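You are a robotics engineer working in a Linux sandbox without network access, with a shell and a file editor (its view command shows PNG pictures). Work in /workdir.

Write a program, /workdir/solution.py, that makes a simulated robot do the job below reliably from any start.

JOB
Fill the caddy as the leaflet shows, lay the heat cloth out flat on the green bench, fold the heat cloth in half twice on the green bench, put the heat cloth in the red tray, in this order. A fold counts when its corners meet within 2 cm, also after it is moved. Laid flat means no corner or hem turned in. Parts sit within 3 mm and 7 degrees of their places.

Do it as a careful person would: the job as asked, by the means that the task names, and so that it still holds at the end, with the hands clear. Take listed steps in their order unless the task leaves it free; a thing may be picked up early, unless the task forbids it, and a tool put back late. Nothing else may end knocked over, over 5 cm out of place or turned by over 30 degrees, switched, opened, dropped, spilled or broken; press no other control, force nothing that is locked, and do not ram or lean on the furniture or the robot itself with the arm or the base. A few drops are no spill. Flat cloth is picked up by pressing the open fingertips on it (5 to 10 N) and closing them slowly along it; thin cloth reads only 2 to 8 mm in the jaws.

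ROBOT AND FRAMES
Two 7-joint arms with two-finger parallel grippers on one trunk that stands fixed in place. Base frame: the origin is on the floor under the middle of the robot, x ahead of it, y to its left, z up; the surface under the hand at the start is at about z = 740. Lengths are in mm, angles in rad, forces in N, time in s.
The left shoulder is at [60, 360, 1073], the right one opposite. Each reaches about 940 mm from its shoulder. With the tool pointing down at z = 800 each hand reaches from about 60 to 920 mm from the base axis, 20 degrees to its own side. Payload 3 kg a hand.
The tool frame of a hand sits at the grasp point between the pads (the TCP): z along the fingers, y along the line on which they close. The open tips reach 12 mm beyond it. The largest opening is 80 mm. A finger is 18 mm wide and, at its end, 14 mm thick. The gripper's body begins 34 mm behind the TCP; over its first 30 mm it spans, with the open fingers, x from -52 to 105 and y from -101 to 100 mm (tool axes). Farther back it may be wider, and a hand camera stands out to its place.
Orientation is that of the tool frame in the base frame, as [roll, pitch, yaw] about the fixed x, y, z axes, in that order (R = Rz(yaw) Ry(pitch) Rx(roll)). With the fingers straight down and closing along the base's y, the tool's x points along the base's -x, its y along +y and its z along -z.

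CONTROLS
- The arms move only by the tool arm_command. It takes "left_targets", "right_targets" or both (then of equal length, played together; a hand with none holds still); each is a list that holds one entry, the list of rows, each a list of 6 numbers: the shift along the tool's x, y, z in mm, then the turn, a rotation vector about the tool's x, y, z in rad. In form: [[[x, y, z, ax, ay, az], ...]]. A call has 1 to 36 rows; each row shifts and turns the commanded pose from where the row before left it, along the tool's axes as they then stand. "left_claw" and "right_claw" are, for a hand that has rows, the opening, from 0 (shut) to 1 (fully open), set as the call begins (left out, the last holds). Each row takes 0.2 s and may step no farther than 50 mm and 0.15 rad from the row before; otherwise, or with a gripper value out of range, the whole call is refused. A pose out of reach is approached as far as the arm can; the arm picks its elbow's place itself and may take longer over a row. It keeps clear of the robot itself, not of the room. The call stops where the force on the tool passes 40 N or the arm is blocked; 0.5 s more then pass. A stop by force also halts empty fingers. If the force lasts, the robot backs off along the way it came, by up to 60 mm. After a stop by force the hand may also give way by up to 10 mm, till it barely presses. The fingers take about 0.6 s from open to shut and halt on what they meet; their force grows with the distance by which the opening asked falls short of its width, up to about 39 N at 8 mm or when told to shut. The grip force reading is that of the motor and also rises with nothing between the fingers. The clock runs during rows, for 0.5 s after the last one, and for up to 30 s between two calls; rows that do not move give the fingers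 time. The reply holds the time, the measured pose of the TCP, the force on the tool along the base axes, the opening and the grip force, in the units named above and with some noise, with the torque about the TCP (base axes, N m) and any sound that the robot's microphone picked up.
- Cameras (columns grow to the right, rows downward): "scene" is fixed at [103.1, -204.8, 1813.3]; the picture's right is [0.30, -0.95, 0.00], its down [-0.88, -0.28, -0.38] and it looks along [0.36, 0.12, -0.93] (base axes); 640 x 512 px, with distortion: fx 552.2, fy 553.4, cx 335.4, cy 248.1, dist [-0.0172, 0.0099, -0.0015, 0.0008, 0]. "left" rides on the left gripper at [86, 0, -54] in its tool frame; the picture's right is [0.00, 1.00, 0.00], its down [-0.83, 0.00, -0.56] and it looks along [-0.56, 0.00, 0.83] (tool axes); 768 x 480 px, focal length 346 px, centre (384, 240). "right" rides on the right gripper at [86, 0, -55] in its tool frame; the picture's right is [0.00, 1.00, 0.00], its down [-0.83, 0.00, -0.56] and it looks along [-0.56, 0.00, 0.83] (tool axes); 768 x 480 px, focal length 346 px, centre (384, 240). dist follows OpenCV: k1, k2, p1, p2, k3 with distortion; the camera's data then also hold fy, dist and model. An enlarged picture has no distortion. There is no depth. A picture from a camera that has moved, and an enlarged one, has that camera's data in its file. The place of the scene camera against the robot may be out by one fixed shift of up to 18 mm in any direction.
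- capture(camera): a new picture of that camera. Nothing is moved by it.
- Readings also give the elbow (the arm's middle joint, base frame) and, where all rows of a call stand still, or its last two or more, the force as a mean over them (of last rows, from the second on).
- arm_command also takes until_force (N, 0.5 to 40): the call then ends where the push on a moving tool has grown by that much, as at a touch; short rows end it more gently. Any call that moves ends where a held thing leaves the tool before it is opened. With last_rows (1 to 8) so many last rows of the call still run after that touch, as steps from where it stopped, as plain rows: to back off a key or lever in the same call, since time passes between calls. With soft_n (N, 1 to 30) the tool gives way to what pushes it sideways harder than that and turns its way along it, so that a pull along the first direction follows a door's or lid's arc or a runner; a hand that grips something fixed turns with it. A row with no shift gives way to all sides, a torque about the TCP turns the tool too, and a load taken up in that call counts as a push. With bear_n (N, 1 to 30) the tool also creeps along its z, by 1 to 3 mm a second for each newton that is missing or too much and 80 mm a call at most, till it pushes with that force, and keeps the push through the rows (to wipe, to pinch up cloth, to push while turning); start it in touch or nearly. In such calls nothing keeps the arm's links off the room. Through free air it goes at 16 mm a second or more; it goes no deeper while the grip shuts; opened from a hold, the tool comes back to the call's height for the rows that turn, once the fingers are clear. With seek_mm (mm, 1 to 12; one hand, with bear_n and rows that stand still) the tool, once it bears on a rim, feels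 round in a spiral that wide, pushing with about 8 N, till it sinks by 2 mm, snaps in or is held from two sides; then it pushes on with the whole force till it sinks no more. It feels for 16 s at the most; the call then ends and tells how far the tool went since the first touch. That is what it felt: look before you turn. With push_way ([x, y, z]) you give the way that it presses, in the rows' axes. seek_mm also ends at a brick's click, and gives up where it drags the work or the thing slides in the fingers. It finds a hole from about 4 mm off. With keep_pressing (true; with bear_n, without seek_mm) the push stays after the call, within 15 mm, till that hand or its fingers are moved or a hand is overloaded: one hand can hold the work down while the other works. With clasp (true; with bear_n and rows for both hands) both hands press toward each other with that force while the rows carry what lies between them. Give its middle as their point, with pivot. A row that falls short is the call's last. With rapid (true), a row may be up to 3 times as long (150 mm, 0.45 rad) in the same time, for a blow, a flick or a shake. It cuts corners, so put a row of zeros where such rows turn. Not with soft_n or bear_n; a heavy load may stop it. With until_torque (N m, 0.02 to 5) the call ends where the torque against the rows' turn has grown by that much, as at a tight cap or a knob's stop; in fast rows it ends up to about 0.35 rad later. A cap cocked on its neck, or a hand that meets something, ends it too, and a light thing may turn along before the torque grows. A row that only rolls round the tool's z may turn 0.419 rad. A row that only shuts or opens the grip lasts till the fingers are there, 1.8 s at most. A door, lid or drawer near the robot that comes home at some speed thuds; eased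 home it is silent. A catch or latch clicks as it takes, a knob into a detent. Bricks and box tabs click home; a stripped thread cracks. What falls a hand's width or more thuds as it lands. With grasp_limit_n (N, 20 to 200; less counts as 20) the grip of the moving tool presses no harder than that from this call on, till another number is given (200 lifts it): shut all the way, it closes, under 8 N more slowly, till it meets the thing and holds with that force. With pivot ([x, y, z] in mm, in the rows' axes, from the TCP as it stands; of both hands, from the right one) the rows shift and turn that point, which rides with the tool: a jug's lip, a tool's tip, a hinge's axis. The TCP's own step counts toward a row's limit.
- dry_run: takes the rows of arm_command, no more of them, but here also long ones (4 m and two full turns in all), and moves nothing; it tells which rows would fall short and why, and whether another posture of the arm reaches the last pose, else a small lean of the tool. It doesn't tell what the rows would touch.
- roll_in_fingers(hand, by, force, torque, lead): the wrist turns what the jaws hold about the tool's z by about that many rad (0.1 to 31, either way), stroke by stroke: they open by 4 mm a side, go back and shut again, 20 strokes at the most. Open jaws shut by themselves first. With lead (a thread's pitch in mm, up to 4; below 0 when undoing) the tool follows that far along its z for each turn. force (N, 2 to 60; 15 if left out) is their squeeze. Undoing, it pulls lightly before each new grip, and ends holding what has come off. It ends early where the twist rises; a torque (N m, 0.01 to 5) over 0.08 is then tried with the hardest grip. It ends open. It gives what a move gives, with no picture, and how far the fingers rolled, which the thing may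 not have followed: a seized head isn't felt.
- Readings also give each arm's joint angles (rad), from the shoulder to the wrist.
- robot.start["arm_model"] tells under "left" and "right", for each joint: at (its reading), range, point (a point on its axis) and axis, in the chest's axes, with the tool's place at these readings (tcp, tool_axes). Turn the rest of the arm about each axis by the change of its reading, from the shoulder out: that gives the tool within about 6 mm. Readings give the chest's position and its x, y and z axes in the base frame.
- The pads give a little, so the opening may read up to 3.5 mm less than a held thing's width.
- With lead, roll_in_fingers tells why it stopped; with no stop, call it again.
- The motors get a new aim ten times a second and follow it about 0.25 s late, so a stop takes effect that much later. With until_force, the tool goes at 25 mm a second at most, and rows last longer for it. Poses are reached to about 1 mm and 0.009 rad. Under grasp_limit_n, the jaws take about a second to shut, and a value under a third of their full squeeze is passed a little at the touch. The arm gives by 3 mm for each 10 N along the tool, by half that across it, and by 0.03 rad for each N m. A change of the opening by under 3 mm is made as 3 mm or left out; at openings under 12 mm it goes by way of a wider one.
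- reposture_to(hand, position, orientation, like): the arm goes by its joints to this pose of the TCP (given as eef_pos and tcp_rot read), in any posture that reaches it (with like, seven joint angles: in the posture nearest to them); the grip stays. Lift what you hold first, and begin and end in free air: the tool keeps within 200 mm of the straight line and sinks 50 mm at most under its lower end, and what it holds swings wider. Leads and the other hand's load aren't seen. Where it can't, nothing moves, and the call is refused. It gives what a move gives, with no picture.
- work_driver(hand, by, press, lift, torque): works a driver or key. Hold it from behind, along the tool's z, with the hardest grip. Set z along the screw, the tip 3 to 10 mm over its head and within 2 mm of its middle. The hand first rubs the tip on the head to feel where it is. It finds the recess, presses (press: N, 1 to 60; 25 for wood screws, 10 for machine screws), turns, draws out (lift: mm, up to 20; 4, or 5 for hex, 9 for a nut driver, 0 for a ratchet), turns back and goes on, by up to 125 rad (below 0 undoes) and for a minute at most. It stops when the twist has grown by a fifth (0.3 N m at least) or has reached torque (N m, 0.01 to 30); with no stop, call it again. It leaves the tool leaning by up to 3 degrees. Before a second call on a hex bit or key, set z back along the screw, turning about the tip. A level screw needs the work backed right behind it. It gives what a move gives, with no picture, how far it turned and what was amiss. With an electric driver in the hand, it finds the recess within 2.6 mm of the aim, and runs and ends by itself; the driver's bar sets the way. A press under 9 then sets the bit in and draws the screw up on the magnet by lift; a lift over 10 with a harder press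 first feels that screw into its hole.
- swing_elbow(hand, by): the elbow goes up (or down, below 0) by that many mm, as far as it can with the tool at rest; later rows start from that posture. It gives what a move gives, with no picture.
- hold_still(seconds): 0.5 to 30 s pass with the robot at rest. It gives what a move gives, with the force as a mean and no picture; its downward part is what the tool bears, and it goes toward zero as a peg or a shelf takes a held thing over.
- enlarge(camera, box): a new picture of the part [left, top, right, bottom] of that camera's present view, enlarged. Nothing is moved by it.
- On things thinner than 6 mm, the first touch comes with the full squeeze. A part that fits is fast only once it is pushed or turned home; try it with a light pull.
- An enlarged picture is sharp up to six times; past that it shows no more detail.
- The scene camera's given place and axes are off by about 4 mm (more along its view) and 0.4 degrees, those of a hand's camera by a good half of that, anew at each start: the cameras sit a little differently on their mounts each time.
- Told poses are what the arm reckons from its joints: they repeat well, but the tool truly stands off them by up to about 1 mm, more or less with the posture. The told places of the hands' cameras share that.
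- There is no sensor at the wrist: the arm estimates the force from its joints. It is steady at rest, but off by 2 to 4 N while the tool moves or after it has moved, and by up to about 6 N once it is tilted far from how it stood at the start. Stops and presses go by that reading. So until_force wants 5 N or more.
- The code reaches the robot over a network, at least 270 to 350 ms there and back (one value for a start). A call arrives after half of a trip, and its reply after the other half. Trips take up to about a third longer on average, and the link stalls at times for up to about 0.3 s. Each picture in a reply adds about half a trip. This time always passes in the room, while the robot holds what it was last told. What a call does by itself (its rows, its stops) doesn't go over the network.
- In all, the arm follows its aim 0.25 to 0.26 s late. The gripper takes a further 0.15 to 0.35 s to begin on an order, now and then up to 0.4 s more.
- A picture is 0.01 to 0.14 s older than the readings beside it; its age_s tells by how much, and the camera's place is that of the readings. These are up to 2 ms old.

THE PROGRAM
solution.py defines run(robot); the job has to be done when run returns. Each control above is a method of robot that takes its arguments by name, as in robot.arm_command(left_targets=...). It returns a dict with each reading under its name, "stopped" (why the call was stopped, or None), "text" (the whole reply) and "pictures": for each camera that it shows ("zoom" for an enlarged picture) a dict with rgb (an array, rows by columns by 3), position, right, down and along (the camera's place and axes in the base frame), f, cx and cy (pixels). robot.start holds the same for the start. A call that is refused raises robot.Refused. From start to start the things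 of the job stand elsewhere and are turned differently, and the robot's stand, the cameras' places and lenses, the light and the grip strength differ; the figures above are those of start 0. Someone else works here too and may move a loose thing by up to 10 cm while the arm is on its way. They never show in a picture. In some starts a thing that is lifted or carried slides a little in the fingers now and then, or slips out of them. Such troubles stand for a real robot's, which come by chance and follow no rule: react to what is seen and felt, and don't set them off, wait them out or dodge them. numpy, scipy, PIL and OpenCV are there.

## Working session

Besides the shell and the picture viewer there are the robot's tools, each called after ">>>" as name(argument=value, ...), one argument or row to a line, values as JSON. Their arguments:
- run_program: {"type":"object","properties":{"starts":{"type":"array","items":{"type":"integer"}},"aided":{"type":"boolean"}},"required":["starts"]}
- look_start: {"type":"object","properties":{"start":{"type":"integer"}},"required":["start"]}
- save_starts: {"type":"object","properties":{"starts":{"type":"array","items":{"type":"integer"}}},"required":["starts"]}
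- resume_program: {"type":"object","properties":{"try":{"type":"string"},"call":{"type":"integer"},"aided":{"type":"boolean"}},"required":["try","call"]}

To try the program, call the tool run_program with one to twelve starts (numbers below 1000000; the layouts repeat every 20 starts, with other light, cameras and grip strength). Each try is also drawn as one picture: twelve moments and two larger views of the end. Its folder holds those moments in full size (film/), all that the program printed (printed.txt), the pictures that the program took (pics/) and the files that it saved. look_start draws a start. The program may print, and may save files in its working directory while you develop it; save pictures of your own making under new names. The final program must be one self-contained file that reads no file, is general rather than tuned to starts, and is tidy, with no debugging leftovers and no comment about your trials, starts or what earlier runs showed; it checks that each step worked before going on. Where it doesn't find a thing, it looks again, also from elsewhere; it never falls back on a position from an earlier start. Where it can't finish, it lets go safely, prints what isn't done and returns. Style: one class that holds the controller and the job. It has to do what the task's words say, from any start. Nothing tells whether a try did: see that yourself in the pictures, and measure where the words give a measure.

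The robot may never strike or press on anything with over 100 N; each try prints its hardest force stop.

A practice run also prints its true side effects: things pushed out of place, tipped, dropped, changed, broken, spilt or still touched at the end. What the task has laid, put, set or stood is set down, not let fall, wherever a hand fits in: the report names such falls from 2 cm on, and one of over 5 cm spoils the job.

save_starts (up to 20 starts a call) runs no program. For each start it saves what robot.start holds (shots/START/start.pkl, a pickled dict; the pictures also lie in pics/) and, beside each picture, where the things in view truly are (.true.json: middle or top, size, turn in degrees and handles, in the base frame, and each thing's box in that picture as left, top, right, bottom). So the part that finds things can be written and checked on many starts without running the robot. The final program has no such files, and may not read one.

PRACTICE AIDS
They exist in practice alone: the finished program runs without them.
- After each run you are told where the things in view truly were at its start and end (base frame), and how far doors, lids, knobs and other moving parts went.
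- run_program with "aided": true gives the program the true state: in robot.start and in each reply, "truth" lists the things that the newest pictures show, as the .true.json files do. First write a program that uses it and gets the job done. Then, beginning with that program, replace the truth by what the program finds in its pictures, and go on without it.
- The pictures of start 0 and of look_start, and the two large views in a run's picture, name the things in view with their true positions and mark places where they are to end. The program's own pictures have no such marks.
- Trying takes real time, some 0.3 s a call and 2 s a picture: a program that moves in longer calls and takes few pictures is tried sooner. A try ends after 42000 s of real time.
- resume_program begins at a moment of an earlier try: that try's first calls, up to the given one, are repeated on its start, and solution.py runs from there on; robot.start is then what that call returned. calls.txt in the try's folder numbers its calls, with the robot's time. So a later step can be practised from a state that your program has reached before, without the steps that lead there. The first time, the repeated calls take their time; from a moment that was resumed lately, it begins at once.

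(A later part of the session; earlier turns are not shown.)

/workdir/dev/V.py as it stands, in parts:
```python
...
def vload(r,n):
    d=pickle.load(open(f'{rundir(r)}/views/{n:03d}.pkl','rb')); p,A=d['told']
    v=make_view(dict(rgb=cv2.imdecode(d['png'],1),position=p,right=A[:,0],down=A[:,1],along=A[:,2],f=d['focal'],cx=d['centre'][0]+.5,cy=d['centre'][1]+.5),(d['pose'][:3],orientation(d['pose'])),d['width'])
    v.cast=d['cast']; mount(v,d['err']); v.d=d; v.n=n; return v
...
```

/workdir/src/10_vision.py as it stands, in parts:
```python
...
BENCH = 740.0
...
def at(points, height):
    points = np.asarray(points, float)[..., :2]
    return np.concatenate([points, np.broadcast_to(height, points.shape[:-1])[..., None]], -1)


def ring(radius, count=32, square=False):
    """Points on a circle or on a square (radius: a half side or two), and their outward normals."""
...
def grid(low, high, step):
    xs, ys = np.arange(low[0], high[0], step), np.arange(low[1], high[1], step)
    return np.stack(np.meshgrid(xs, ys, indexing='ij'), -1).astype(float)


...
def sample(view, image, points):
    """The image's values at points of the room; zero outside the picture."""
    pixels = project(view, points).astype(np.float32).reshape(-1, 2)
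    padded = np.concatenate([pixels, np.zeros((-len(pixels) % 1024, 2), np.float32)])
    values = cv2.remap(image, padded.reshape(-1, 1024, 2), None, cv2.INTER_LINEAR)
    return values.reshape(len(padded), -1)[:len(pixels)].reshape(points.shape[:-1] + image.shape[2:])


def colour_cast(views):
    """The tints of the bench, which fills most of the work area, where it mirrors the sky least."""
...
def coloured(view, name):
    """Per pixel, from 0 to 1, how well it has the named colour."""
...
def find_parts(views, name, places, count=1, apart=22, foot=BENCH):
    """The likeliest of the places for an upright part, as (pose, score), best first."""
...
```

>>> run_program(
  starts=[550,571,572,573,574,575,576,580,583,587,590,593],
  aided=true,
)

```text
start 550: the program ran to its end; ended at 1826 s after 757 calls; force stops 3, the hardest at 62 N; side effects: none; picture: runs/169_start550/film.png
truly, at the start (base frame, mm): wooden caddy middle [469.0, 394.0, 757.0], turned 88.0 degrees; green stringer tube middle [564.0, 405.0, 797.0], turned -91.0 degrees; red stringer tube middle [566.0, 348.0, 797.0], turned -87.0 degrees; blue stringer tube middle [515.0, 185.0, 797.0], turned -56.0 degrees; black stringer tube middle [507.0, 238.0, 797.0], turned -64.0 degrees; short candle middle [290.0, 386.0, 779.0], turned -112.0 degrees; short candle middle [366.0, 433.0, 779.0], turned -116.0 degrees; candle block middle [412.0, 204.0, 765.0], turned -146.0 degrees; glue bottle middle [269.0, 276.0, 784.0], turned 101.0 degrees; heat cloth middle [508.0, -64.0, 759.0], its own corners [[496.0, -2.0, 741.0], [446.0, -122.0, 747.0], [509.0, -206.0, 741.0], [565.0, 8.0, 741.0]], 30% lying open; green bench top [570.0, -7.0, 740.0], turned 90.0 degrees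; kit tray top [440.0, -385.0, 744.0], turned -90.0 degrees; leaflet middle [708.0, 362.0, 873.0], turned -87.0 degrees; red tray middle [440.0, -385.0, 755.0], turned -90.0 degrees
truly, at the end (base frame, mm): wooden caddy middle [471.0, 394.0, 757.0], turned 87.0 degrees; green stringer tube middle [446.0, 459.0, 805.0], turned -95.0 degrees; red stringer tube middle [440.0, 333.0, 805.0], turned -88.0 degrees; blue stringer tube middle [444.0, 417.0, 805.0], turned -60.0 degrees; black stringer tube middle [442.0, 374.0, 805.0], turned -68.0 degrees; short candle middle [497.0, 333.0, 787.0], turned -114.0 degrees; short candle middle [498.0, 374.0, 787.0], turned -114.0 degrees; candle block middle [500.0, 411.0, 773.0], turned 177.0 degrees; glue bottle middle [503.0, 454.0, 792.0], turned 144.0 degrees; heat cloth middle [550.0, -105.0, 742.0], its own corners [[703.0, 71.0, 753.0], [712.0, -257.0, 758.0], [394.0, -269.0, 749.0], [374.0, 53.0, 746.0]], 98% lying open; green bench top [570.0, -7.0, 740.0], turned 90.0 degrees; kit tray top [442.0, -387.0, 744.0], turned -90.0 degrees; red tray middle [442.0, -387.0, 755.0], turned -90.0 degrees; leaflet middle [708.0, 362.0, 873.0], turned -87.0 degrees
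A fold did not come out true. Spreading the cloth anew.
A fold did not come out true. Spreading the cloth anew.

start 571: the program ran to its end; ended at 1861 s after 779 calls; force stops 0; side effects: none; picture: runs/169_start571/film.png
truly, at the start (base frame, mm): wooden caddy middle [476.0, 293.0, 757.0], turned -123.0 degrees; green stringer tube middle [583.0, 456.0, 797.0], turned -56.0 degrees; red stringer tube middle [595.0, 357.0, 797.0], turned -89.0 degrees; blue stringer tube middle [631.0, 309.0, 797.0], turned -107.0 degrees; black stringer tube middle [658.0, 125.0, 797.0], turned -72.0 degrees; short candle middle [480.0, 460.0, 779.0], turned -117.0 degrees; short candle middle [383.0, 448.0, 779.0], turned -62.0 degrees; candle block middle [485.0, 511.0, 765.0], turned 169.0 degrees; glue bottle middle [303.0, 305.0, 784.0], turned 95.0 degrees; heat cloth middle [565.0, -33.0, 759.0], its own corners [[544.0, 47.0, 741.0], [512.0, -82.0, 743.0], [588.0, -185.0, 741.0], [664.0, 34.0, 741.0]], 37% lying open; green bench top [620.0, 43.0, 740.0], turned 90.0 degrees; kit tray top [490.0, -335.0, 744.0], turned -90.0 degrees; leaflet middle [787.0, 378.0, 873.0], turned -83.0 degrees; red tray middle [490.0, -335.0, 755.0], turned -90.0 degrees
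truly, at the end (base frame, mm): wooden caddy middle [476.0, 295.0, 757.0], turned -123.0 degrees; green stringer tube middle [465.0, 227.0, 805.0], turned -58.0 degrees; red stringer tube middle [533.0, 332.0, 805.0], turned -93.0 degrees; blue stringer tube middle [488.0, 262.0, 805.0], turned -109.0 degrees; black stringer tube middle [511.0, 297.0, 805.0], turned -75.0 degrees; short candle middle [464.0, 326.0, 787.0], turned 177.0 degrees; short candle middle [485.0, 361.0, 787.0], turned -68.0 degrees; candle block middle [443.0, 295.0, 773.0], turned 148.0 degrees; glue bottle middle [419.0, 260.0, 792.0], turned -37.0 degrees; heat cloth middle [499.0, -93.0, 746.0], its own corners [[406.0, -156.0, 746.0], [381.0, -99.0, 741.0], [527.0, 126.0, 748.0], [709.0, -151.0, 757.0]], 68% lying open; green bench top [620.0, 43.0, 740.0], turned 90.0 degrees; kit tray top [491.0, -336.0, 744.0], turned -90.0 degrees; red tray middle [491.0, -336.0, 755.0], turned -90.0 degrees
A fold did not come out true. Spreading the cloth anew.
A fold did not come out true. Spreading the cloth anew.

start 572: the program ran to its end; ended at 1072 s after 465 calls; force stops 1, the hardest at 52 N; side effects: none; picture: runs/169_start572/film.png
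truly, at the start (base frame, mm): wooden caddy middle [472.0, 296.0, 757.0], turned -10.0 degrees; green stringer tube middle [581.0, 469.0, 797.0], turned -111.0 degrees; red stringer tube middle [610.0, 372.0, 797.0], turned -72.0 degrees; blue stringer tube middle [611.0, 309.0, 797.0], turned -105.0 degrees; black stringer tube middle [620.0, 246.0, 797.0], turned -100.0 degrees; short candle middle [458.0, 559.0, 779.0], turned -105.0 degrees; short candle middle [402.0, 422.0, 779.0], turned -64.0 degrees; candle block middle [449.0, 185.0, 765.0], turned 178.0 degrees; glue bottle middle [509.0, 158.0, 784.0], turned -104.0 degrees; heat cloth middle [556.0, -5.0, 760.0], its own corners [[575.0, 80.0, 741.0], [473.0, -22.0, 741.0], [504.0, -140.0, 741.0], [664.0, 49.0, 769.0]], 31% lying open; green bench top [620.0, 43.0, 740.0], turned 90.0 degrees; kit tray top [490.0, -335.0, 744.0], turned -90.0 degrees; leaflet middle [751.0, 258.0, 873.0], turned -91.0 degrees; red tray middle [490.0, -335.0, 755.0], turned -90.0 degrees
truly, at the end (base frame, mm): wooden caddy middle [470.0, 301.0, 757.0], turned -9.0 degrees; green stringer tube middle [536.0, 319.0, 805.0], turned -111.0 degrees; red stringer tube middle [412.0, 338.0, 805.0], turned -71.0 degrees; blue stringer tube middle [495.0, 325.0, 805.0], turned -102.0 degrees; black stringer tube middle [453.0, 332.0, 805.0], turned -99.0 degrees; short candle middle [406.0, 283.0, 787.0], turned -100.0 degrees; short candle middle [446.0, 276.0, 787.0], turned -89.0 degrees; candle block middle [484.0, 270.0, 773.0], turned -9.0 degrees; glue bottle middle [524.0, 264.0, 792.0], turned -102.0 degrees; heat cloth middle [485.0, -331.0, 748.0], its own corners [[557.0, -248.0, 754.0], [553.0, -245.0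, 745.0], [560.0, -248.0, 746.0], [561.0, -247.0, 753.0]], 26% lying open; green bench top [620.0, 43.0, 740.0], turned 90.0 degrees; kit tray top [491.0, -336.0, 744.0], turned -90.0 degrees; red tray middle [491.0, -336.0, 755.0], turned -90.0 degrees; leaflet middle [751.0, 258.0, 873.0], turned -91.0 degrees

start 573: the program ran to its end; ended at 1817 s after 777 calls; force stops 2, the hardest at 77 N; side effects: none; picture: runs/169_start573/film.png
truly, at the start (base frame, mm): wooden caddy middle [434.0, 157.0, 757.0], turned -64.0 degrees; green stringer tube middle [513.0, 323.0, 797.0], turned -61.0 degrees; red stringer tube middle [577.0, 330.0, 797.0], turned -77.0 degrees; blue stringer tube middle [555.0, 254.0, 797.0], turned -76.0 degrees; black stringer tube middle [595.0, 169.0, 797.0], turned -117.0 degrees; short candle middle [292.0, 378.0, 779.0], turned -63.0 degrees; short candle middle [433.0, 374.0, 779.0], turned -110.0 degrees; candle block middle [311.0, 76.0, 765.0], turned -175.0 degrees; glue bottle middle [300.0, 159.0, 784.0], turned -57.0 degrees; heat cloth middle [472.0, -73.0, 758.0], its own corners [[408.0, 42.0, 742.0], [391.0, -91.0, 744.0], [483.0, -220.0, 741.0], [561.0, 18.0, 741.0]], 36% lying open; green bench top [570.0, -57.0, 740.0], turned 90.0 degrees; leaflet middle [757.0, 215.0, 873.0], turned -94.0 degrees; red tray middle [440.0, -435.0, 755.0], turned -90.0 degrees
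truly, at the end (base frame, mm): wooden caddy middle [431.0, 162.0, 757.0], turned -66.0 degrees; green stringer tube middle [482.0, 116.0, 805.0], turned -63.0 degrees; red stringer tube middle [431.0, 232.0, 805.0], turned -79.0 degrees; blue stringer tube middle [464.0, 155.0, 805.0], turned -77.0 degrees; black stringer tube middle [448.0, 194.0, 805.0], turned -119.0 degrees; short candle middle [380.0, 206.0, 787.0], turned -155.0 degrees; short candle middle [398.0, 168.0, 787.0], turned -107.0 degrees; candle block middle [413.0, 134.0, 773.0], turned 114.0 degrees; glue bottle middle [429.0, 97.0, 792.0], turned -57.0 degrees; heat cloth middle [549.0, -147.0, 747.0], its own corners [[630.0, -343.0, 741.0], [529.0, -119.0, 747.0], [403.0, 32.0, 745.0], [464.0, -295.0, 742.0]], 56% lying open; green bench top [570.0, -57.0, 740.0], turned 90.0 degrees; kit tray top [441.0, -436.0, 744.0], turned -90.0 degrees; red tray middle [441.0, -436.0, 755.0], turned -90.0 degrees; leaflet middle [757.0, 215.0, 873.0], turned -94.0 degrees
A fold did not come out true. Spreading the cloth anew.
A fold did not come out true. Spreading the cloth anew.
A fold did not come out true. Spreading the cloth anew.

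start 574: the program ran to its end; ended at 900 s after 403 calls; force stops 0; side effects: none; picture: runs/169_start574/film.png
truly, at the start (base frame, mm): wooden caddy middle [510.0, 473.0, 757.0], turned 88.0 degrees; green stringer tube middle [600.0, 276.0, 797.0], turned -82.0 degrees; red stringer tube middle [542.0, 294.0, 797.0], turned -83.0 degrees; blue stringer tube middle [667.0, 150.0, 797.0], turned -113.0 degrees; black stringer tube middle [661.0, 247.0, 797.0], turned -76.0 degrees; short candle middle [417.0, 463.0, 779.0], turned -115.0 degrees; short candle middle [429.0, 338.0, 779.0], turned -78.0 degrees; candle block middle [605.0, 424.0, 765.0], turned 99.0 degrees; glue bottle middle [537.0, 239.0, 784.0], turned 91.0 degrees; heat cloth middle [547.0, -54.0, 759.0], its own corners [[515.0, 38.0, 748.0], [447.0, -61.0, 751.0], [546.0, -197.0, 741.0], [639.0, -23.0, 741.0]], 34% lying open; green bench top [670.0, -7.0, 740.0], turned 90.0 degrees; kit tray top [540.0, -385.0, 744.0], turned -90.0 degrees; red tray middle [540.0, -385.0, 755.0], turned -90.0 degrees
truly, at the end (base frame, mm): wooden caddy middle [510.0, 471.0, 757.0], turned 88.0 degrees; green stringer tube middle [485.0, 535.0, 805.0], turned -85.0 degrees; red stringer tube middle [480.0, 409.0, 805.0], turned -84.0 degrees; blue stringer tube middle [483.0, 493.0, 805.0], turned -116.0 degrees; black stringer tube middle [481.0, 451.0, 805.0], turned -80.0 degrees; short candle middle [537.0, 451.0, 787.0], turned 59.0 degrees; short candle middle [535.0, 410.0, 787.0], turned -79.0 degrees; candle block middle [538.0, 489.0, 773.0], turned 88.0 degrees; glue bottle middle [540.0, 530.0, 792.0], turned 89.0 degrees; heat cloth middle [537.0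, -397.0, 747.0], its own corners [[616.0, -324.0, 757.0], [616.0, -315.0, 745.0], [620.0, -318.0, 746.0], [624.0, -327.0, 760.0]], 28% lying open; green bench top [670.0, -7.0, 740.0], turned 90.0 degrees; kit tray top [540.0, -391.0, 744.0], turned -90.0 degrees; red tray middle [540.0, -391.0, 755.0], turned -90.0 degrees

start 575: the program ran to its end; ended at 1826 s after 744 calls; force stops 0; side effects: none; picture: runs/169_start575/film.png
truly, at the start (base frame, mm): wooden caddy middle [396.0, 235.0, 757.0], turned -165.0 degrees; green stringer tube middle [642.0, 458.0, 797.0], turned -66.0 degrees; red stringer tube middle [553.0, 395.0, 797.0], turned -90.0 degrees; blue stringer tube middle [550.0, 313.0, 797.0], turned -81.0 degrees; black stringer tube middle [554.0, 252.0, 797.0], turned -112.0 degrees; short candle middle [328.0, 518.0, 779.0], turned -118.0 degrees; short candle middle [266.0, 372.0, 779.0], turned -93.0 degrees; candle block middle [417.0, 360.0, 765.0], turned -73.0 degrees; glue bottle middle [415.0, 455.0, 784.0], turned -114.0 degrees; heat cloth middle [448.0, 10.0, 760.0], its own corners [[416.0, 89.0, 767.0], [362.0, -9.0, 745.0], [439.0, -132.0, 741.0], [575.0, 84.0, 741.0]], 34% lying open; green bench top [570.0, 43.0, 740.0], turned 90.0 degrees; kit tray top [440.0, -335.0, 744.0], turned -90.0 degrees; leaflet middle [773.0, 340.0, 873.0], turned -91.0 degrees
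truly, at the end (base frame, mm): wooden caddy middle [397.0, 235.0, 757.0], turned -165.0 degrees; green stringer tube middle [343.0, 191.0, 805.0], turned -66.0 degrees; red stringer tube middle [465.0, 224.0, 805.0], turned 65.0 degrees; blue stringer tube middle [384.0, 202.0, 805.0], turned -80.0 degrees; black stringer tube middle [425.0, 213.0, 805.0], turned -111.0 degrees; short candle middle [448.0, 278.0, 787.0], turned -122.0 degrees; short candle middle [408.0, 267.0, 787.0], turned 3.0 degrees; candle block middle [371.0, 257.0, 773.0], turned -74.0 degrees; glue bottle middle [331.0, 246.0, 792.0], turned -103.0 degrees; heat cloth middle [511.0, -72.0, 742.0], its own corners [[676.0, 87.0, 741.0], [665.0, -245.0, 747.0], [341.0, -219.0, 748.0], [375.0, 66.0, 746.0]], 92% lying open; green bench top [570.0, 43.0, 740.0], turned 90.0 degrees; kit tray top [440.0, -335.0, 744.0], turned -90.0 degrees; red tray middle [440.0, -335.0, 755.0], turned -90.0 degrees; leaflet middle [773.0, 340.0, 873.0], turned -91.0 degrees
A fold did not come out true. Spreading the cloth anew.

start 576: the program ran to its end; ended at 1842 s after 757 calls; force stops 0; side effects: none; picture: runs/169_start576/film.png
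truly, at the start (base frame, mm): wooden caddy middle [520.0, 327.0, 757.0], turned -82.0 degrees; green stringer tube middle [617.0, 415.0, 797.0], turned -101.0 degrees; red stringer tube middle [622.0, 293.0, 797.0], turned -71.0 degrees; blue stringer tube middle [617.0, 201.0, 797.0], turned -62.0 degrees; black stringer tube middle [615.0, 124.0, 797.0], turned -69.0 degrees; short candle middle [412.0, 465.0, 779.0], turned -113.0 degrees; short candle middle [356.0, 261.0, 779.0], turned -127.0 degrees; candle block middle [559.0, 172.0, 765.0], turned -37.0 degrees; glue bottle middle [445.0, 543.0, 784.0], turned 109.0 degrees; heat cloth middle [537.0, -25.0, 759.0], its own corners [[526.0, 71.0, 747.0], [455.0, -52.0, 741.0], [498.0, -168.0, 741.0], [672.0, 14.0, 741.0]], 30% lying open; green bench top [670.0, -7.0, 740.0], turned 90.0 degrees; kit tray top [540.0, -385.0, 744.0], turned -90.0 degrees; red tray middle [540.0, -385.0, 755.0], turned -90.0 degrees; leaflet middle [829.0, 302.0, 873.0], turned -99.0 degrees
truly, at the end (base frame, mm): wooden caddy middle [520.0, 330.0, 757.0], turned -84.0 degrees; green stringer tube middle [555.0, 270.0, 805.0], turned -105.0 degrees; red stringer tube middle [542.0, 396.0, 805.0], turned -77.0 degrees; blue stringer tube middle [551.0, 312.0, 805.0], turned -62.0 degrees; black stringer tube middle [546.0, 353.0, 805.0], turned -74.0 degrees; short candle middle [491.0, 346.0, 787.0], turned -148.0 degrees; short candle middle [487.0, 387.0, 787.0], turned -131.0 degrees; candle block middle [494.0, 309.0, 773.0], turned -84.0 degrees; glue bottle middle [499.0, 268.0, 792.0], turned 109.0 degrees; heat cloth middle [503.0, -95.0, 742.0], its own corners [[669.0, 73.0, 748.0], [665.0, -258.0, 746.0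], [337.0, -249.0, 741.0], [335.0, 54.0, 745.0]], 93% lying open; green bench top [670.0, -7.0, 740.0], turned 90.0 degrees; kit tray top [541.0, -387.0, 744.0], turned -90.0 degrees; red tray middle [541.0, -387.0, 755.0], turned -90.0 degrees
A fold did not come out true. Spreading the cloth anew.
A fold did not come out true. Spreading the cloth anew.

start 580: the program ran to its end; ended at 1798 s after 757 calls; force stops 1, the hardest at 40 N; side effects: none; picture: runs/169_start580/film.png
truly, at the start (base frame, mm): wooden caddy middle [434.0, 250.0, 757.0], turned 25.0 degrees; green stringer tube middle [587.0, 342.0, 797.0], turned -82.0 degrees; red stringer tube middle [608.0, 216.0, 797.0], turned -75.0 degrees; blue stringer tube middle [428.0, 53.0, 797.0], turned -102.0 degrees; black stringer tube middle [591.0, 126.0, 797.0], turned -124.0 degrees; short candle middle [283.0, 350.0, 779.0], turned -97.0 degrees; short candle middle [257.0, 141.0, 779.0], turned -62.0 degrees; candle block middle [532.0, 37.0, 765.0], turned -132.0 degrees; glue bottle middle [347.0, -111.0, 784.0], turned 85.0 degrees; heat cloth middle [491.0, -115.0, 759.0], its own corners [[451.0, -11.0, 741.0], [424.0, -156.0, 753.0], [492.0, -268.0, 753.0], [606.0, -71.0, 741.0]], 37% lying open; green bench top [570.0, -107.0, 740.0], turned 90.0 degrees; kit tray top [440.0, -485.0, 744.0], turned -90.0 degrees; red tray middle [440.0, -485.0, 755.0], turned -90.0 degrees; leaflet middle [771.0, 85.0, 873.0], turned -80.0 degrees
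truly, at the end (base frame, mm): wooden caddy middle [428.0, 250.0, 757.0], turned 26.0 degrees; green stringer tube middle [473.0, 304.0, 805.0], turned -81.0 degrees; red stringer tube middle [359.0, 249.0, 805.0], turned -75.0 degrees; blue stringer tube middle [435.0, 285.0, 805.0], turned -103.0 degrees; black stringer tube middle [397.0, 267.0, 805.0], turned -132.0 degrees; short candle middle [423.0, 217.0, 787.0], turned -126.0 degrees; short candle middle [386.0, 200.0, 787.0], turned -60.0 degrees; candle block middle [457.0, 233.0, 773.0], turned -154.0 degrees; glue bottle middle [494.0, 252.0, 792.0], turned 88.0 degrees; heat cloth middle [480.0, -199.0, 742.0], its own corners [[696.0, -292.0, 745.0], [572.0, 3.0, 750.0], [266.0, -103.0, 745.0], [397.0, -345.0, 768.0]], 97% lying open; green bench top [570.0, -107.0, 740.0], turned 90.0 degrees; kit tray top [441.0, -489.0, 744.0], turned -90.0 degrees; red tray middle [441.0, -489.0, 755.0], turned -90.0 degrees
A fold did not come out true. Spreading the cloth anew.

start 583: the program ran to its end; ended at 845 s after 370 calls; force stops 0; side effects: none; picture: runs/169_start583/film.png
truly, at the start (base frame, mm): wooden caddy middle [455.0, 296.0, 757.0], turned -107.0 degrees; green stringer tube middle [437.0, 440.0, 797.0], turned -109.0 degrees; red stringer tube middle [579.0, 364.0, 797.0], turned -104.0 degrees; blue stringer tube middle [564.0, 216.0, 797.0], turned -107.0 degrees; black stringer tube middle [669.0, 171.0, 797.0], turned -62.0 degrees; short candle middle [345.0, 414.0, 779.0], turned -54.0 degrees; short candle middle [426.0, 501.0, 779.0], turned -60.0 degrees; candle block middle [261.0, 315.0, 765.0], turned -32.0 degrees; glue bottle middle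 [310.0, 159.0, 784.0], turned 168.0 degrees; heat cloth middle [496.0, 13.0, 762.0], its own corners [[455.0, 98.0, 749.0], [431.0, -33.0, 743.0], [518.0, -133.0, 741.0], [519.0, 81.0, 741.0]], 29% lying open; green bench top [570.0, 43.0, 740.0], turned 90.0 degrees; kit tray top [440.0, -335.0, 744.0], turned -90.0 degrees; leaflet middle [713.0, 423.0, 873.0], turned -91.0 degrees; red tray middle [440.0, -335.0, 755.0], turned -90.0 degrees
truly, at the end (base frame, mm): wooden caddy middle [455.0, 296.0, 757.0], turned -107.0 degrees; green stringer tube middle [462.0, 228.0, 805.0], turned -112.0 degrees; red stringer tube middle [500.0, 348.0, 805.0], turned -107.0 degrees; blue stringer tube middle [476.0, 268.0, 805.0], turned -108.0 degrees; black stringer tube middle [669.0, 171.0, 797.0], turned -62.0 degrees; short candle middle [345.0, 414.0, 779.0], turned -54.0 degrees; short candle middle [426.0, 501.0, 779.0], turned -60.0 degrees; candle block middle [261.0, 315.0, 765.0], turned -32.0 degrees; glue bottle middle [310.0, 159.0, 784.0], turned 168.0 degrees; heat cloth middle [496.0, 13.0, 762.0], its own corners [[455.0, 98.0, 749.0], [431.0, -33.0, 743.0], [518.0, -133.0, 741.0], [519.0, 81.0, 741.0]], 29% lying open; green bench top [570.0, 43.0, 740.0], turned 90.0 degrees; kit tray top [440.0, -335.0, 744.0], turned -90.0 degrees; red tray middle [440.0, -335.0, 755.0], turned -90.0 degrees; leaflet middle [713.0, 423.0, 873.0], turned -91.0 degrees

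start 587: the program ran to its end; ended at 1187 s after 508 calls; force stops 0; side effects: none; picture: runs/169_start587/film.png
truly, at the start (base frame, mm): wooden caddy middle [425.0, 160.0, 757.0], turned -64.0 degrees; green stringer tube middle [485.0, 374.0, 797.0], turned -63.0 degrees; red stringer tube middle [594.0, 285.0, 797.0], turned -114.0 degrees; blue stringer tube middle [574.0, 229.0, 797.0], turned -60.0 degrees; black stringer tube middle [554.0, 113.0, 797.0], turned -92.0 degrees; short candle middle [424.0, 359.0, 779.0], turned -79.0 degrees; short candle middle [279.0, 314.0, 779.0], turned -125.0 degrees; candle block middle [618.0, 75.0, 765.0], turned 82.0 degrees; glue bottle middle [508.0, 303.0, 784.0], turned 15.0 degrees; heat cloth middle [498.0, -114.0, 763.0], its own corners [[503.0, -34.0, 741.0], [423.0, -134.0, 741.0], [492.0, -257.0, 741.0], [569.0, -38.0, 741.0]], 26% lying open; green bench top [570.0, -57.0, 740.0], turned 90.0 degrees; kit tray top [440.0, -435.0, 744.0], turned -90.0 degrees; leaflet middle [774.0, 292.0, 873.0], turned -85.0 degrees; red tray middle [440.0, -435.0, 755.0], turned -90.0 degrees
truly, at the end (base frame, mm): wooden caddy middle [427.0, 162.0, 757.0], turned -66.0 degrees; green stringer tube middle [479.0, 116.0, 805.0], turned -64.0 degrees; red stringer tube middle [427.0, 232.0, 805.0], turned -114.0 degrees; blue stringer tube middle [462.0, 155.0, 805.0], turned -62.0 degrees; black stringer tube middle [444.0, 193.0, 805.0], turned -93.0 degrees; short candle middle [394.0, 168.0, 787.0], turned -117.0 degrees; short candle middle [376.0, 205.0, 787.0], turned 146.0 degrees; candle block middle [410.0, 134.0, 773.0], turned 115.0 degrees; glue bottle middle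 [426.0, 96.0, 792.0], turned 14.0 degrees; heat cloth middle [445.0, -439.0, 748.0], its own corners [[529.0, -368.0, 757.0], [532.0, -368.0, 753.0], [534.0, -368.0, 752.0], [536.0, -372.0, 745.0]], 26% lying open; green bench top [570.0, -57.0, 740.0], turned 90.0 degrees; kit tray top [441.0, -431.0, 744.0], turned -90.0 degrees; red tray middle [441.0, -431.0, 755.0], turned -90.0 degrees; leaflet middle [774.0, 292.0, 873.0], turned -85.0 degrees

start 590: the program ran to its end; ended at 1050 s after 437 calls; force stops 1, the hardest at 45 N; side effects: none; picture: runs/169_start590/film.png
truly, at the start (base frame, mm): wooden caddy middle [469.0, 394.0, 757.0], turned 88.0 degrees; green stringer tube middle [564.0, 405.0, 797.0], turned -91.0 degrees; red stringer tube middle [567.0, 348.0, 797.0], turned -87.0 degrees; blue stringer tube middle [515.0, 185.0, 797.0], turned -56.0 degrees; black stringer tube middle [507.0, 238.0, 797.0], turned -64.0 degrees; short candle middle [290.0, 385.0, 779.0], turned -112.0 degrees; short candle middle [366.0, 433.0, 779.0], turned -116.0 degrees; candle block middle [412.0, 204.0, 765.0], turned -146.0 degrees; glue bottle middle [269.0, 275.0, 784.0], turned 101.0 degrees; heat cloth middle [508.0, -64.0, 759.0], its own corners [[496.0, -3.0, 741.0], [446.0, -122.0, 747.0], [509.0, -206.0, 741.0], [565.0, 8.0, 741.0]], 30% lying open; green bench top [570.0, -7.0, 740.0], turned 90.0 degrees; kit tray top [440.0, -385.0, 744.0], turned -90.0 degrees; leaflet middle [709.0, 362.0, 873.0], turned -87.0 degrees
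truly, at the end (base frame, mm): wooden caddy middle [467.0, 390.0, 757.0], turned 88.0 degrees; green stringer tube middle [442.0, 454.0, 805.0], turned -98.0 degrees; red stringer tube middle [436.0, 328.0, 805.0], turned -88.0 degrees; blue stringer tube middle [440.0, 412.0, 805.0], turned -56.0 degrees; black stringer tube middle [438.0, 370.0, 805.0], turned -66.0 degrees; short candle middle [493.0, 329.0, 787.0], turned -113.0 degrees; short candle middle [494.0, 369.0, 787.0], turned -117.0 degrees; candle block middle [496.0, 407.0, 773.0], turned 178.0 degrees; heat cloth middle [447.0, -400.0, 747.0], its own corners [[539.0, -334.0, 754.0], [534.0, -329.0, 753.0], [536.0, -329.0, 747.0], [539.0, -334.0, 745.0]], 26% lying open; green bench top [570.0, -7.0, 740.0], turned 90.0 degrees; kit tray top [440.0, -387.0, 744.0], turned -90.0 degrees; red tray middle [440.0, -387.0, 755.0], turned -90.0 degrees; leaflet middle [709.0, 362.0, 873.0], turned -87.0 degrees

start 593: the program ran to its end; ended at 803 s after 351 calls; force stops 0; side effects: none; picture: runs/169_start593/film.png
truly, at the start (base frame, mm): wooden caddy middle [434.0, 157.0, 757.0], turned -64.0 degrees; green stringer tube middle [513.0, 323.0, 797.0], turned -61.0 degrees; red stringer tube middle [577.0, 330.0, 797.0], turned -77.0 degrees; blue stringer tube middle [555.0, 254.0, 797.0], turned -76.0 degrees; black stringer tube middle [595.0, 169.0, 797.0], turned -117.0 degrees; short candle middle [292.0, 378.0, 779.0], turned -63.0 degrees; short candle middle [433.0, 374.0, 779.0], turned -110.0 degrees; candle block middle [311.0, 76.0, 765.0], turned -175.0 degrees; glue bottle middle [300.0, 159.0, 784.0], turned -57.0 degrees; heat cloth middle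 [472.0, -73.0, 758.0], its own corners [[408.0, 42.0, 742.0], [391.0, -91.0, 744.0], [483.0, -220.0, 741.0], [561.0, 18.0, 741.0]], 36% lying open; green bench top [570.0, -57.0, 740.0], turned 90.0 degrees; leaflet middle [757.0, 215.0, 873.0], turned -94.0 degrees
truly, at the end (base frame, mm): wooden caddy middle [432.0, 155.0, 757.0], turned -64.0 degrees; green stringer tube middle [484.0, 110.0, 805.0], turned -60.0 degrees; red stringer tube middle [430.0, 223.0, 805.0], turned -77.0 degrees; blue stringer tube middle [466.0, 148.0, 805.0], turned -75.0 degrees; black stringer tube middle [448.0, 186.0, 805.0], turned -117.0 degrees; short candle middle [380.0, 196.0, 787.0], turned -159.0 degrees; short candle middle [399.0, 160.0, 787.0], turned -112.0 degrees; candle block middle [415.0, 125.0, 773.0], turned 117.0 degrees; glue bottle middle [432.0, 89.0, 792.0], turned -56.0 degrees; heat cloth middle [447.0, -440.0, 747.0], its own corners [[534.0, -367.0, 749.0], [528.0, -364.0, 749.0], [534.0, -367.0, 747.0], [537.0, -374.0, 746.0]], 26% lying open; green bench top [570.0, -57.0, 740.0], turned 90.0 degrees; kit tray top [440.0, -434.0, 744.0], turned -90.0 degrees; red tray middle [440.0, -434.0, 755.0], turned -90.0 degrees; leaflet middle [757.0, 215.0, 873.0], turned -94.0 degrees
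```

```bash
cd /workdir; dev/S2.sh 169; tail -25 runs/169_start583/log.txt | cut -c1-260
```

```text
550 C304 |383: .3 hch .8 hcc r H+31 hcc !51N |819: hcc !stop H+9 !slip Q+19 Q-24 hh |1326: .4 hhc .8 hcc hcc hcc r r UNF dev time limit
571 C278 |354: .4 hch hcc H+6 !slip Q+9 r Q-24 hh |983: .4 hhc !slip .5 hcc r r r H+21 Q+34 r Q+36 hh hh |1707: .5 hhh UNF dev time limit
572 C290 |367: .3 hcc hhc !stop hcc H+7 !slip Q+9 r !slip Q+11 DONE1040
573 !slip C343 |421: .4 hcc !stop hcc |699: |774: r H+11 !stop .4 Q-11 .4 hc |1148: .3 hcc hcc .3 .3 hhc .5 .4 hch hhh !slip .6 .6 hcc UNF dev time limit
574 C276 |353: .4 hch hcc H+5 !slip Q+11 r Q+21 DONE889
575 !slip C432 |516: .4 hcc H+7 !slip .1 .2 Q-40 .1 .2 hh |910: .4 hhc !slip .4 .4 hcc .9 hch hcc r r hcc r r !stop !stop r r r UNF dev time limit
576 C310 |388: .3 hcc H+13 !slip Q+17 r Q-29 hh |932: .4 hhh .6 .6 hhc hcc r r r r hcc r r H-14 hhc |1799: UNF dev time limit
580 !slip C388 |467: .4 hch hcc H+5 !slip .2 Q-33 .2 hc |965: .2 hhc .3 .3 hhh .4 hhc .4 hcc hcc hcc hcc !slip r hcc UNF dev time limit
583 UNF the black part could not be put in the caddy
587 C294 |372: hhc .4 hcc .8 hch .8 hcc hcc H+12 !slip Q+12 Q+14 DONE1155
590 C306 |385: .3 hch hcc r r H+23 !slip Q+10 Q+10 DONE1018
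593 C296 |373: .4 hcc H+12 !stop !slip Q+10 Q+14 DONE767
[673] lying black [967.47 671.51   0.  ] 0.42
[676] lying black [1023.47  591.01    0.  ] 0.42
[680] lying black [1079.47  510.51    0.  ] 0.42
[685] lying black [911.47 672.51   0.  ] 0.42
[688] lying black [967.47 671.51   0.  ] 0.42
[692] lying black [1023.47  591.01    0.  ] 0.42
[695] lying black [1079.47  510.51    0.  ] 0.42
[740] fit black [ 247.98 -142.75   -0.  ] 0.19
[744] fit black [ 247.97 -141.09    0.  ] 0.14
[786] lying black [915.32 672.96   0.  ] 0.42
[789] lying black [971.32 671.96   0.  ] 0.42
[793] lying black [1027.32  591.46    0.  ] 0.42
[796] lying black [1083.32  510.96    0.  ] 0.42
[801] lying black [915.32 672.96   0.  ] 0.42
[805] lying black [971.32 671.96   0.  ] 0.42
[808] lying black [1027.32  591.46    0.  ] 0.42
[812] lying black [1083.32  510.96    0.  ] 0.42
[817] lying black [915.32 672.96   0.  ] 0.42
[820] lying black [971.32 671.96   0.  ] 0.42
[824] lying black [1027.32  591.46    0.  ] 0.42
[827] lying black [1083.32  510.96    0.  ] 0.42
[837] fit black [257.61 -19.66  -0.  ] 0.26
[840] fit black [244.17 -36.23   0.  ] 0.15
[845] UNFINISHED the black part could not be put in the caddy
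[845] end
```

```bash
cd /workdir; for s in 575 580 573; do echo == $s; awk '/quarter to/{c++} c==1' runs/169_start$s/log.txt | head -16 | cut -c1-330; done; grep -n "halve to" -A6 runs/169_start573/log.txt | cut -c1-220 | head -24
```

```text
== 575
[733] quarter to [ 552.33 -134.5   200.  ] [429.34 -25.01 754.53 157.01  22.     0.  ] [ 752.31 -435.   1016.05    0.    -23.      0.  ] {0, 1}
[747] pinch [('right', (757.7), 4.1, 24.7)]
[756] soft 5.6 3.9
[765] move (['stopped in row 21 (right hand): the held thing left the tool; the commanded pose is now the measured one'], [('right', ([ 750., -436., 1014.,    0.,  -23.,    0.]), ([ 752., -435., 1016.,    0.,  -23.,    0.]))])
[797] stack 0 45 [23  0 11 66] [  10    0  -38 -108] [0 0 2 0] 126 126 3.7
[802] quartered ('', [25, 40])
[810] reset_posture 
[824] cloth (([ 776.64, -208.01]), (0.1308252984389348))
[834] cloth (([ 806.01, -217.06]), (0.2357380624426079))
[834] FOLDED 165.0 False [143. 168. 175. 239.] [20, 20] ('', [25, 40])
[834] STEP 6 [[791.0, -234.0, 741.0], [810.0, -218.0, 741.0], [721.0, -129.0, 741.0], [761.0, -208.0, 743.0]] None
[834] square [520. -80.   0.] [ 437. -417.    0.]
[847] cloth (([ 776.68, -208.  ]), (0.13073921028466484))
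[856] cloth (([ 805.88, -217.24]), (0.23556588613406795))
[870] STEP 7 [[791.0, -234.0, 741.0], [810.0, -218.0, 741.0], [721.0, -129.0, 741.0], [761.0, -208.0, 743.0]] {'right': (([ 836., -189.,  755.,  131.,   32.,    0.]), 42)}
[870] kinds {'right': 'hem'}
== 580
[790] quarter to [ 528.33 -289.5   200.  ] [430.73  57.29 754.53 107.09  22.     0.  ] [ 728.31 -590.   1016.05    0.    -23.      0.  ] {0, 1}
[804] pinch [('right', (757.2), 4.0, 23.2)]
[813] soft 5.8 3.5
[828] move (['stopped in row 9 (right hand): the held thing left the tool; the commanded pose is now the measured one'], [('right', ([ 729., -642., 1001.,   17.,   -9.,  -60.]), ([ 728., -761.,  785.,   10.,  -21.,  -26.]))])
[854] stack 0 45 [ -4   0  24 122] [ -5   0  22 -28] [0 0 4 0] 128 128 4.6
[860] quartered ('', [6, 33])
[879] cloth (([ 717.06, -310.11]), (0.22747359963269054))
[888] cloth (([ 717.63, -312.4 ]), (0.2427685950413223))
[888] FOLDED 165.0 False [168. 171. 174. 175.] [20, 20] ('', [6, 33])
[888] STEP 7 [[776.0, -383.0, 741.0], [770.0, -385.0, 741.0], [802.0, -261.0, 741.0], [806.0, -371.0, 745.0]] None
[888] square [ 490. -190.   20.] [ 440. -576.    0.]
[901] cloth (([ 717.06, -310.22]), (0.22750229568411387))
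[910] cloth (([ 717.57, -312.38]), (0.24246728650137742))
[923] STEP 8 [[776.0, -383.0, 741.0], [770.0, -385.0, 741.0], [802.0, -261.0, 741.0], [806.0, -371.0, 745.0]] {'right': (([ 767., -358.,  752.,  105.,    0.,    0.]), 42)}
[923] kinds {'right': 'corner'}
[936] pinch [('right', (758.7), 4.6, 22.7)]
== 573
[943] quarter to [ 555.33 -234.5   200.  ] [ 597.5  -210.59  754.53    0.82   22.      0.  ] [ 755.31 -535.   1016.05    0.    -23.      0.  ] {2, 3}
[957] pinch [('right', (758.1), 2.0, 19.8)]
[981] pinch [('right', (757.3), 2.0, 20.4)]
[1005] pinch [('right', (758.6), 3.1, 19.9)]
[1011] grip ('stopped in row 3 (right hand): the held thing left the tool; the commanded pose is now the measured one', [('right', ([ 604.9, -210.5,  758.5]), ([2.6, 0.5, 2.1]), 4.4)])
[1014] soft 4.4 0.0
[1054] stack 0 45 [ -10    0 -275 -274] [  2   0 127 124] [2 0 0 1] 303 303 4.2
[1059] quartered ('', [4, 11])
[1077] cloth (([ 548.98, -209.59]), (0.4182449494949495))
[1077] FOLDED 165.0 False [195. 196. 212. 327.] [7.0, 6.0] ('', [4, 11])
[1077] STEP 12 [[497.0, -357.0, 742.0], [500.0, -359.0, 741.0], [501.0, -56.0, 741.0], [498.0, -66.0, 743.0]] None
[1077] square [ 470. -140.   20.] [ 443. -519.    0.]
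[1091] cloth (([ 549.19, -209.55]), (0.4184314738292011))
[1103] STEP 13 [[497.0, -357.0, 742.0], [500.0, -359.0, 741.0], [501.0, -56.0, 741.0], [498.0, -66.0, 743.0]] {'left': (([ 618., -123.,  752., -109.,    0.,    0.]), 42)}
[1103] kinds {'left': 'corner'}
[1116] pinch [('left', (754.9), 4.9, 20.1)]
56:[658] halve to [ 530.   -210.      0.16] {1, 2}
57-[666] grip ('stopped in row 1 (right hand): the force on the tool passed its limit at 47 N (the readings are from after the stop); the commanded pose is now the measured one', [('right', ([ 331.7, -197. ,  754.1]), ([
58-[674] pinch [('right', (755.7), 0.0, 16.3), ('left', (754.8), 2.7, 6.9)]
59-[677] pinch [('left', (754.8), 2.6, 19.6)]
60-[699] ATTEMPT 0
61-[717] cloth (([ 476.33, -144.47]), (1.0278782139577594))
62-[717] flaws True []
--
65:[732] halve to [ 530.   -210.      0.63] {1, 2}
66-[741] grip ('stopped in row 1 (right hand): the force on the tool passed its limit at 77 N (the readings are from after the stop); the commanded pose is now the measured one', [('right', ([ 334. , -197.3,  755.1]), ([
67-[749] pinch [('right', (755.1), 0.0, 3.2), ('left', (754.9), 2.6, 20.4)]
68-[753] pinch [('right', (755.1), 0.0, 16.1)]
69-[774] ATTEMPT 0
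70-[792] cloth (([ 478.68, -143.76]), (1.0253960055096418))
71-[792] flaws True [(([ 692., -239.]), 2, 9, 8, '', 0)]
--
79:[858] halve to [ 530.   -210.      0.38] {1, 2}
80-[872] pinch [('right', (757.1), 2.6, 20.2), ('left', (754.4), 2.7, 12.6)]
81-[893] ironed ('', [7, 11]) [0.0, 0.0]
82-[906] reset_posture 
83-[921] cloth (([ 526.3 , -211.13]), (0.5336461202938476))
84-[921] FOLDED 330.0 True [169. 169. 339. 340.] [7.0, 9.0] ('', [7, 11])
85-[921] STEP 10 [[449.0, -379.0, 742.0], [460.0, -376.0, 741.0], [450.0, -42.0, 741.0], [446.0, -48.0, 742.0]] None
```

```bash
cd /workdir && head -30 runs/169_start583/log.txt | cut -c1-200; C=3 W=520 python dev/V.py 169_start583 1 2 3 4 5 6
```

```text
[60] fit red [578.01 364.     0.  ] 0.98
[68] caddy [-0.19  0.13 -0.04] 0.99
[75] depth 748.0 [-0.4  0.6 -1.6] 22.0
[85] fit black [259.45 -54.79   0.  ] 0.21
[89] fit black [248.43 -48.82  -0.  ] 0.12
[134] lying black [909.86 672.25   0.  ] 0.42
[137] lying black [965.86 672.75   0.  ] 0.42
[140] lying black [1021.86  592.25    0.  ] 0.42
[144] lying black [1077.86  511.75    0.  ] 0.42
[149] lying black [909.86 672.25   0.  ] 0.42
[152] lying black [965.86 672.75   0.  ] 0.42
[155] lying black [1021.86  592.25    0.  ] 0.42
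[159] lying black [1077.86  511.75    0.  ] 0.42
[164] lying black [909.86 672.25   0.  ] 0.42
[167] lying black [965.86 672.75   0.  ] 0.42
[170] lying black [1021.86  592.25    0.  ] 0.42
[174] lying black [1077.86  511.75    0.  ] 0.42
[183] fit black [265.77 -47.84  -0.  ] 0.27
[187] fit black [248.22 -65.22  -0.  ] 0.14
[227] lying black [912.58 671.74   0.  ] 0.42
[230] lying black [968.58 672.24   0.  ] 0.42
[233] lying black [1024.58  591.74    0.  ] 0.42
[237] lying black [1080.58  511.24    0.  ] 0.42
[241] lying black [912.58 671.74   0.  ] 0.42
[245] lying black [968.58 672.24   0.  ] 0.42
[248] lying black [1024.58  591.74    0.  ] 0.42
[251] lying black [1080.58  511.24    0.  ] 0.42
[256] lying black [912.58 671.74   0.  ] 0.42
[259] lying black [968.58 672.24   0.  ] 0.42
[262] lying black [1024.58  591.74    0.  ] 0.42
```

View /workdir/v/m.png

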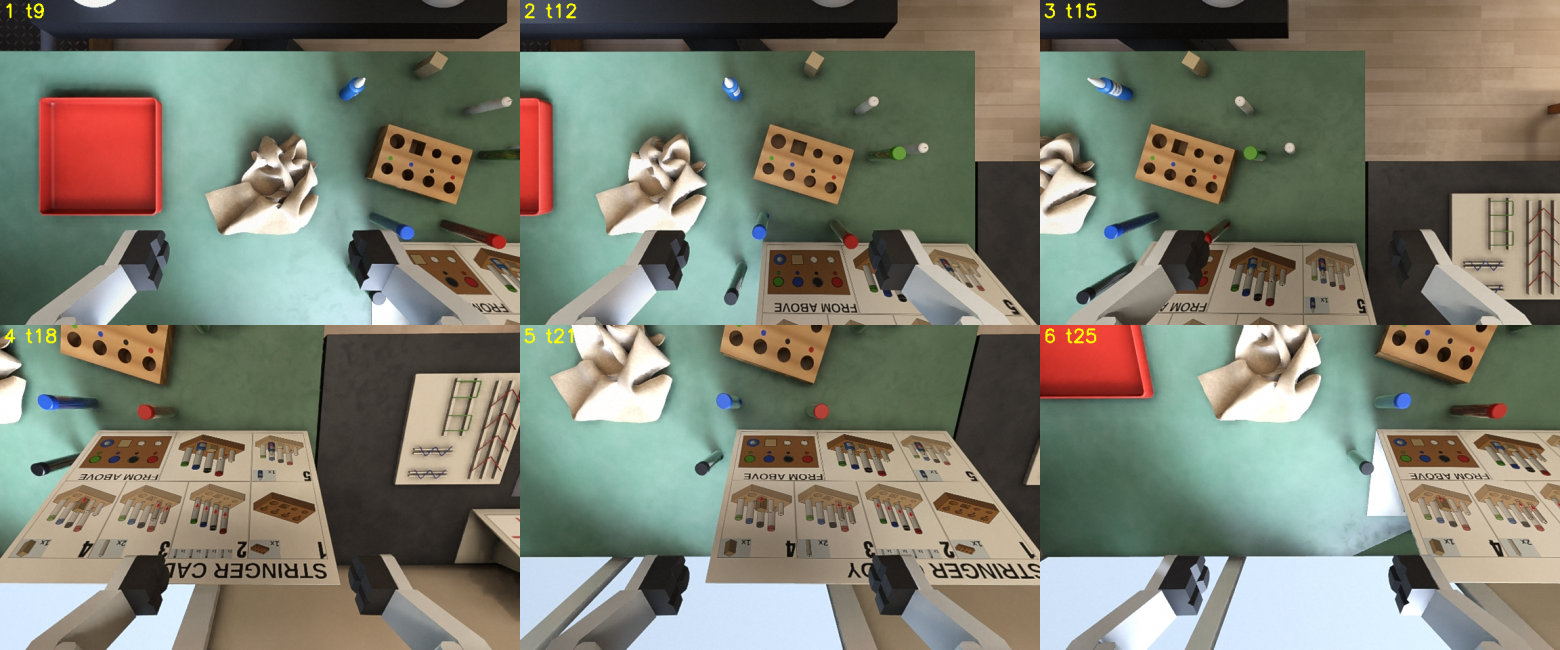

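```bash
cd /workdir && cat > dev/BK.py <<'E'
import sys; sys.path.insert(0,'/workdir/dev')
from V import *
r='169_start583'
views=[vload(r,n) for n in range(1,7)]
c=colour_cast(views); print(c)
for v in views: v.cast=c; v.maps={}
for name,p in (('black',(669,171)),('blue',(564,216))):
  pts=at(np.array(p)+ring(5,8)[0],BENCH+113.2)
  for v in views:
    s=sample(v,v.free,pts)>0.99
    if s.any(): print(name,v.n,np.median(sample(v,v.tints,pts)[s]-c,0), np.median(sample(v,v.rgb,pts)[s],0), sample(v,coloured(v,'black'),pts)[s].mean(), sample(v,coloured(v,'blue'),pts)[s].mean())
cells=grid((200,-400),(900,720),2.5).reshape(-1,2)
print(find_parts(views,'black',cells,3)); print(find_parts(views,'blue',cells,3))
E
python dev/BK.py; for s in 575 580; do grep -n "soft" -B1 runs/169_start$s/log.txt | head -3; done; grep -n "^7[4-9][0-9]\.\|^80[0-9]\." runs/169_start575/trace.txt | sed -E 's/q\[[^]]*\] e\[[^]]*\]//g' | awk -F'|' '{split($1,a,"}"); print a[1] "}" $2}' | cut -c1-200
```

```text
[-0.17 -0.27  4.63]
black 2 [ 0.09  0.4  -0.12] [77.91 85.08 98.14] 0.3545693 0.0
black 4 [ 0.15  0.38 -0.79] [39.73 40.56 46.25] 1.0 0.0
black 5 [ 0.14  0.36 -0.42] [59.27 60.96 67.98] 1.0 0.0
black 6 [0.11 0.38 0.09] [ 99.17 104.85 119.53] 0.0 0.0
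blue 2 [-0.39  1.01  0.04] [ 54.88 100.43 217.88] 0.0 1.0
blue 3 [-0.54  1.04  0.01] [ 44.94  97.36 218.11] 0.0 0.00061753724
blue 4 [-0.47  1.01  0.12] [ 55.15 110.04 238.52] 0.0 0.93601173
blue 5 [-0.24  0.92  0.18] [ 75.08 116.25 229.72] 0.0 1.0
blue 6 [-0.27  0.94  0.21] [ 74.93 119.81 239.31] 0.0 1.0
[(array([257.5, -57.5,   0. ]), 0.4987559927766029), (array([ 257.5, -142.5,    0. ]), 0.4573805776322008), (array([667.5, 172.5,   0. ]), 0.4360688075072386)]
[(array([565. , 217.5,   0. ]), 0.7944971428865877), (array([ 237.5, -125. ,    0. ]), 0.18893375673245774), (array([ 237.5, -237.5,    0. ]), 0.15363626462937086)]
66-[747] pinch [('right', (757.7), 4.1, 24.7)]
67:[756] soft 5.6 3.9
69-[804] pinch [('right', (757.2), 4.0, 23.2)]
70:[813] soft 5.8 3.5
245:740.3 arm_c {'bear_n': 7, 'right_targets': 3} [429.5, -24.8, 756.4] w41.8 g0.7 F[0, -3, 9]  []
246:742.9 arm_c {'bear_n': 7, 'right_targets': 2, 'right_claw': np.float64(17.6)} [429.1, -24.1, 756.6] w15.3 g0.0 F[1, -3, 6]  []
247:744.4 arm_c {'right_targets': 3} [429.4, -25.0, 757.6] w17.3 g0.0 F[1, -2, 2]  []
248:746.6 arm_c {'right_targets': 2, 'right_claw': 0.0} [429.5, -25.0, 757.7] w4.1 g24.7 F[1, -2, 2]  []
249:748.4 arm_c {'right_targets': 3, 'right_claw': 12.0} [429.6, -25.1, 757.8] w12.1 g0.2 F[1, -2, 2]  []
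250:750.7 hold_ {'seconds': 1.5} [429.6, -25.1, 757.8] w12.1 g0.1 F[1, -2, 2]  []
251:753.1 arm_c {'right_targets': 3, 'right_claw': 4.4} [429.6, -25.1, 757.8] w5.6 g3.8 F[1, -2, 2]  []
252:755.5 hold_ {'seconds': 1.5} [429.6, -25.1, 757.8] w5.6 g3.9 F[1, -2, 2]  []
253:760.3 arm_c {'right_targets': 20} [559.1, -78.1, 1020.1] w5.6 g3.8 F[2, -2, 1]  []
254:765.3 arm_c {'right_targets': 26} [750.3, -435.8, 1014.4] w5.8 g0.0 F[3, -2, 0]  ['stopped in row 21 (right hand): the held thing left the tool; the commanded pose is now the measured one']
255:767.5 arm_c {'right_targets': 7} [752.8, -435.2, 1015.9] w5.8 g0.0 F[1, -2, 1]  []
256:775.6 arm_c {'right_targets': 36} [752.6, -641.4, 840.4] w5.8 g0.1 F[1, -3, -2]  []
257:778.0 arm_c {'right_targets': 8} [752.0, -605.4, 784.9] w5.8 g0.1 F[0, -1, 1]  []
258:786.1 arm_c {'right_targets': 36} [752.4, -89.3, 777.5] w3.7 g0.1 F[3, -3, 2]  []
259:793.2 arm_c {'right_targets': 31} [472.5, -169.7, 778.4] w3.7 g0.0 F[1, -1, 2]  []
260:796.7 arm_c {'right_targets': 13} [463.2, -166.3, 758.6] w3.7 g0.1 F[2, -1, 1]  []
261:798.7 arm_c {'right_targets': 2, 'right_claw': 18.0} [463.2, -166.3, 758.7] w17.7 g0.0 F[2, -1, 1]  []
262:800.1 arm_c {'right_targets': 3} [462.9, -166.6, 772.9] w17.7 g0.1 F[1, 0, 1]  []
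263:802.4 arm_c {'right_targets': 6} [463.4, -167.7, 900.3] w17.7 g0.0 F[2, -3, 1]  []
264:804.9 arm_c {'right_targets': 5} [462.8, -167.4, 1120.3] w17.7 g0.0 F[0, -2, 0]  []
265:809.8 repos {'hand': 'right', 'position': [460.0, -360.0, 1120.0], 'orientation': [3.141592653589793, 2.220446049250313e-16, 3.141592653589793], 'like': [0.0, 0.0, 0.0, 2.2, 0.0, 1.0, 0.0]} [460.0
```

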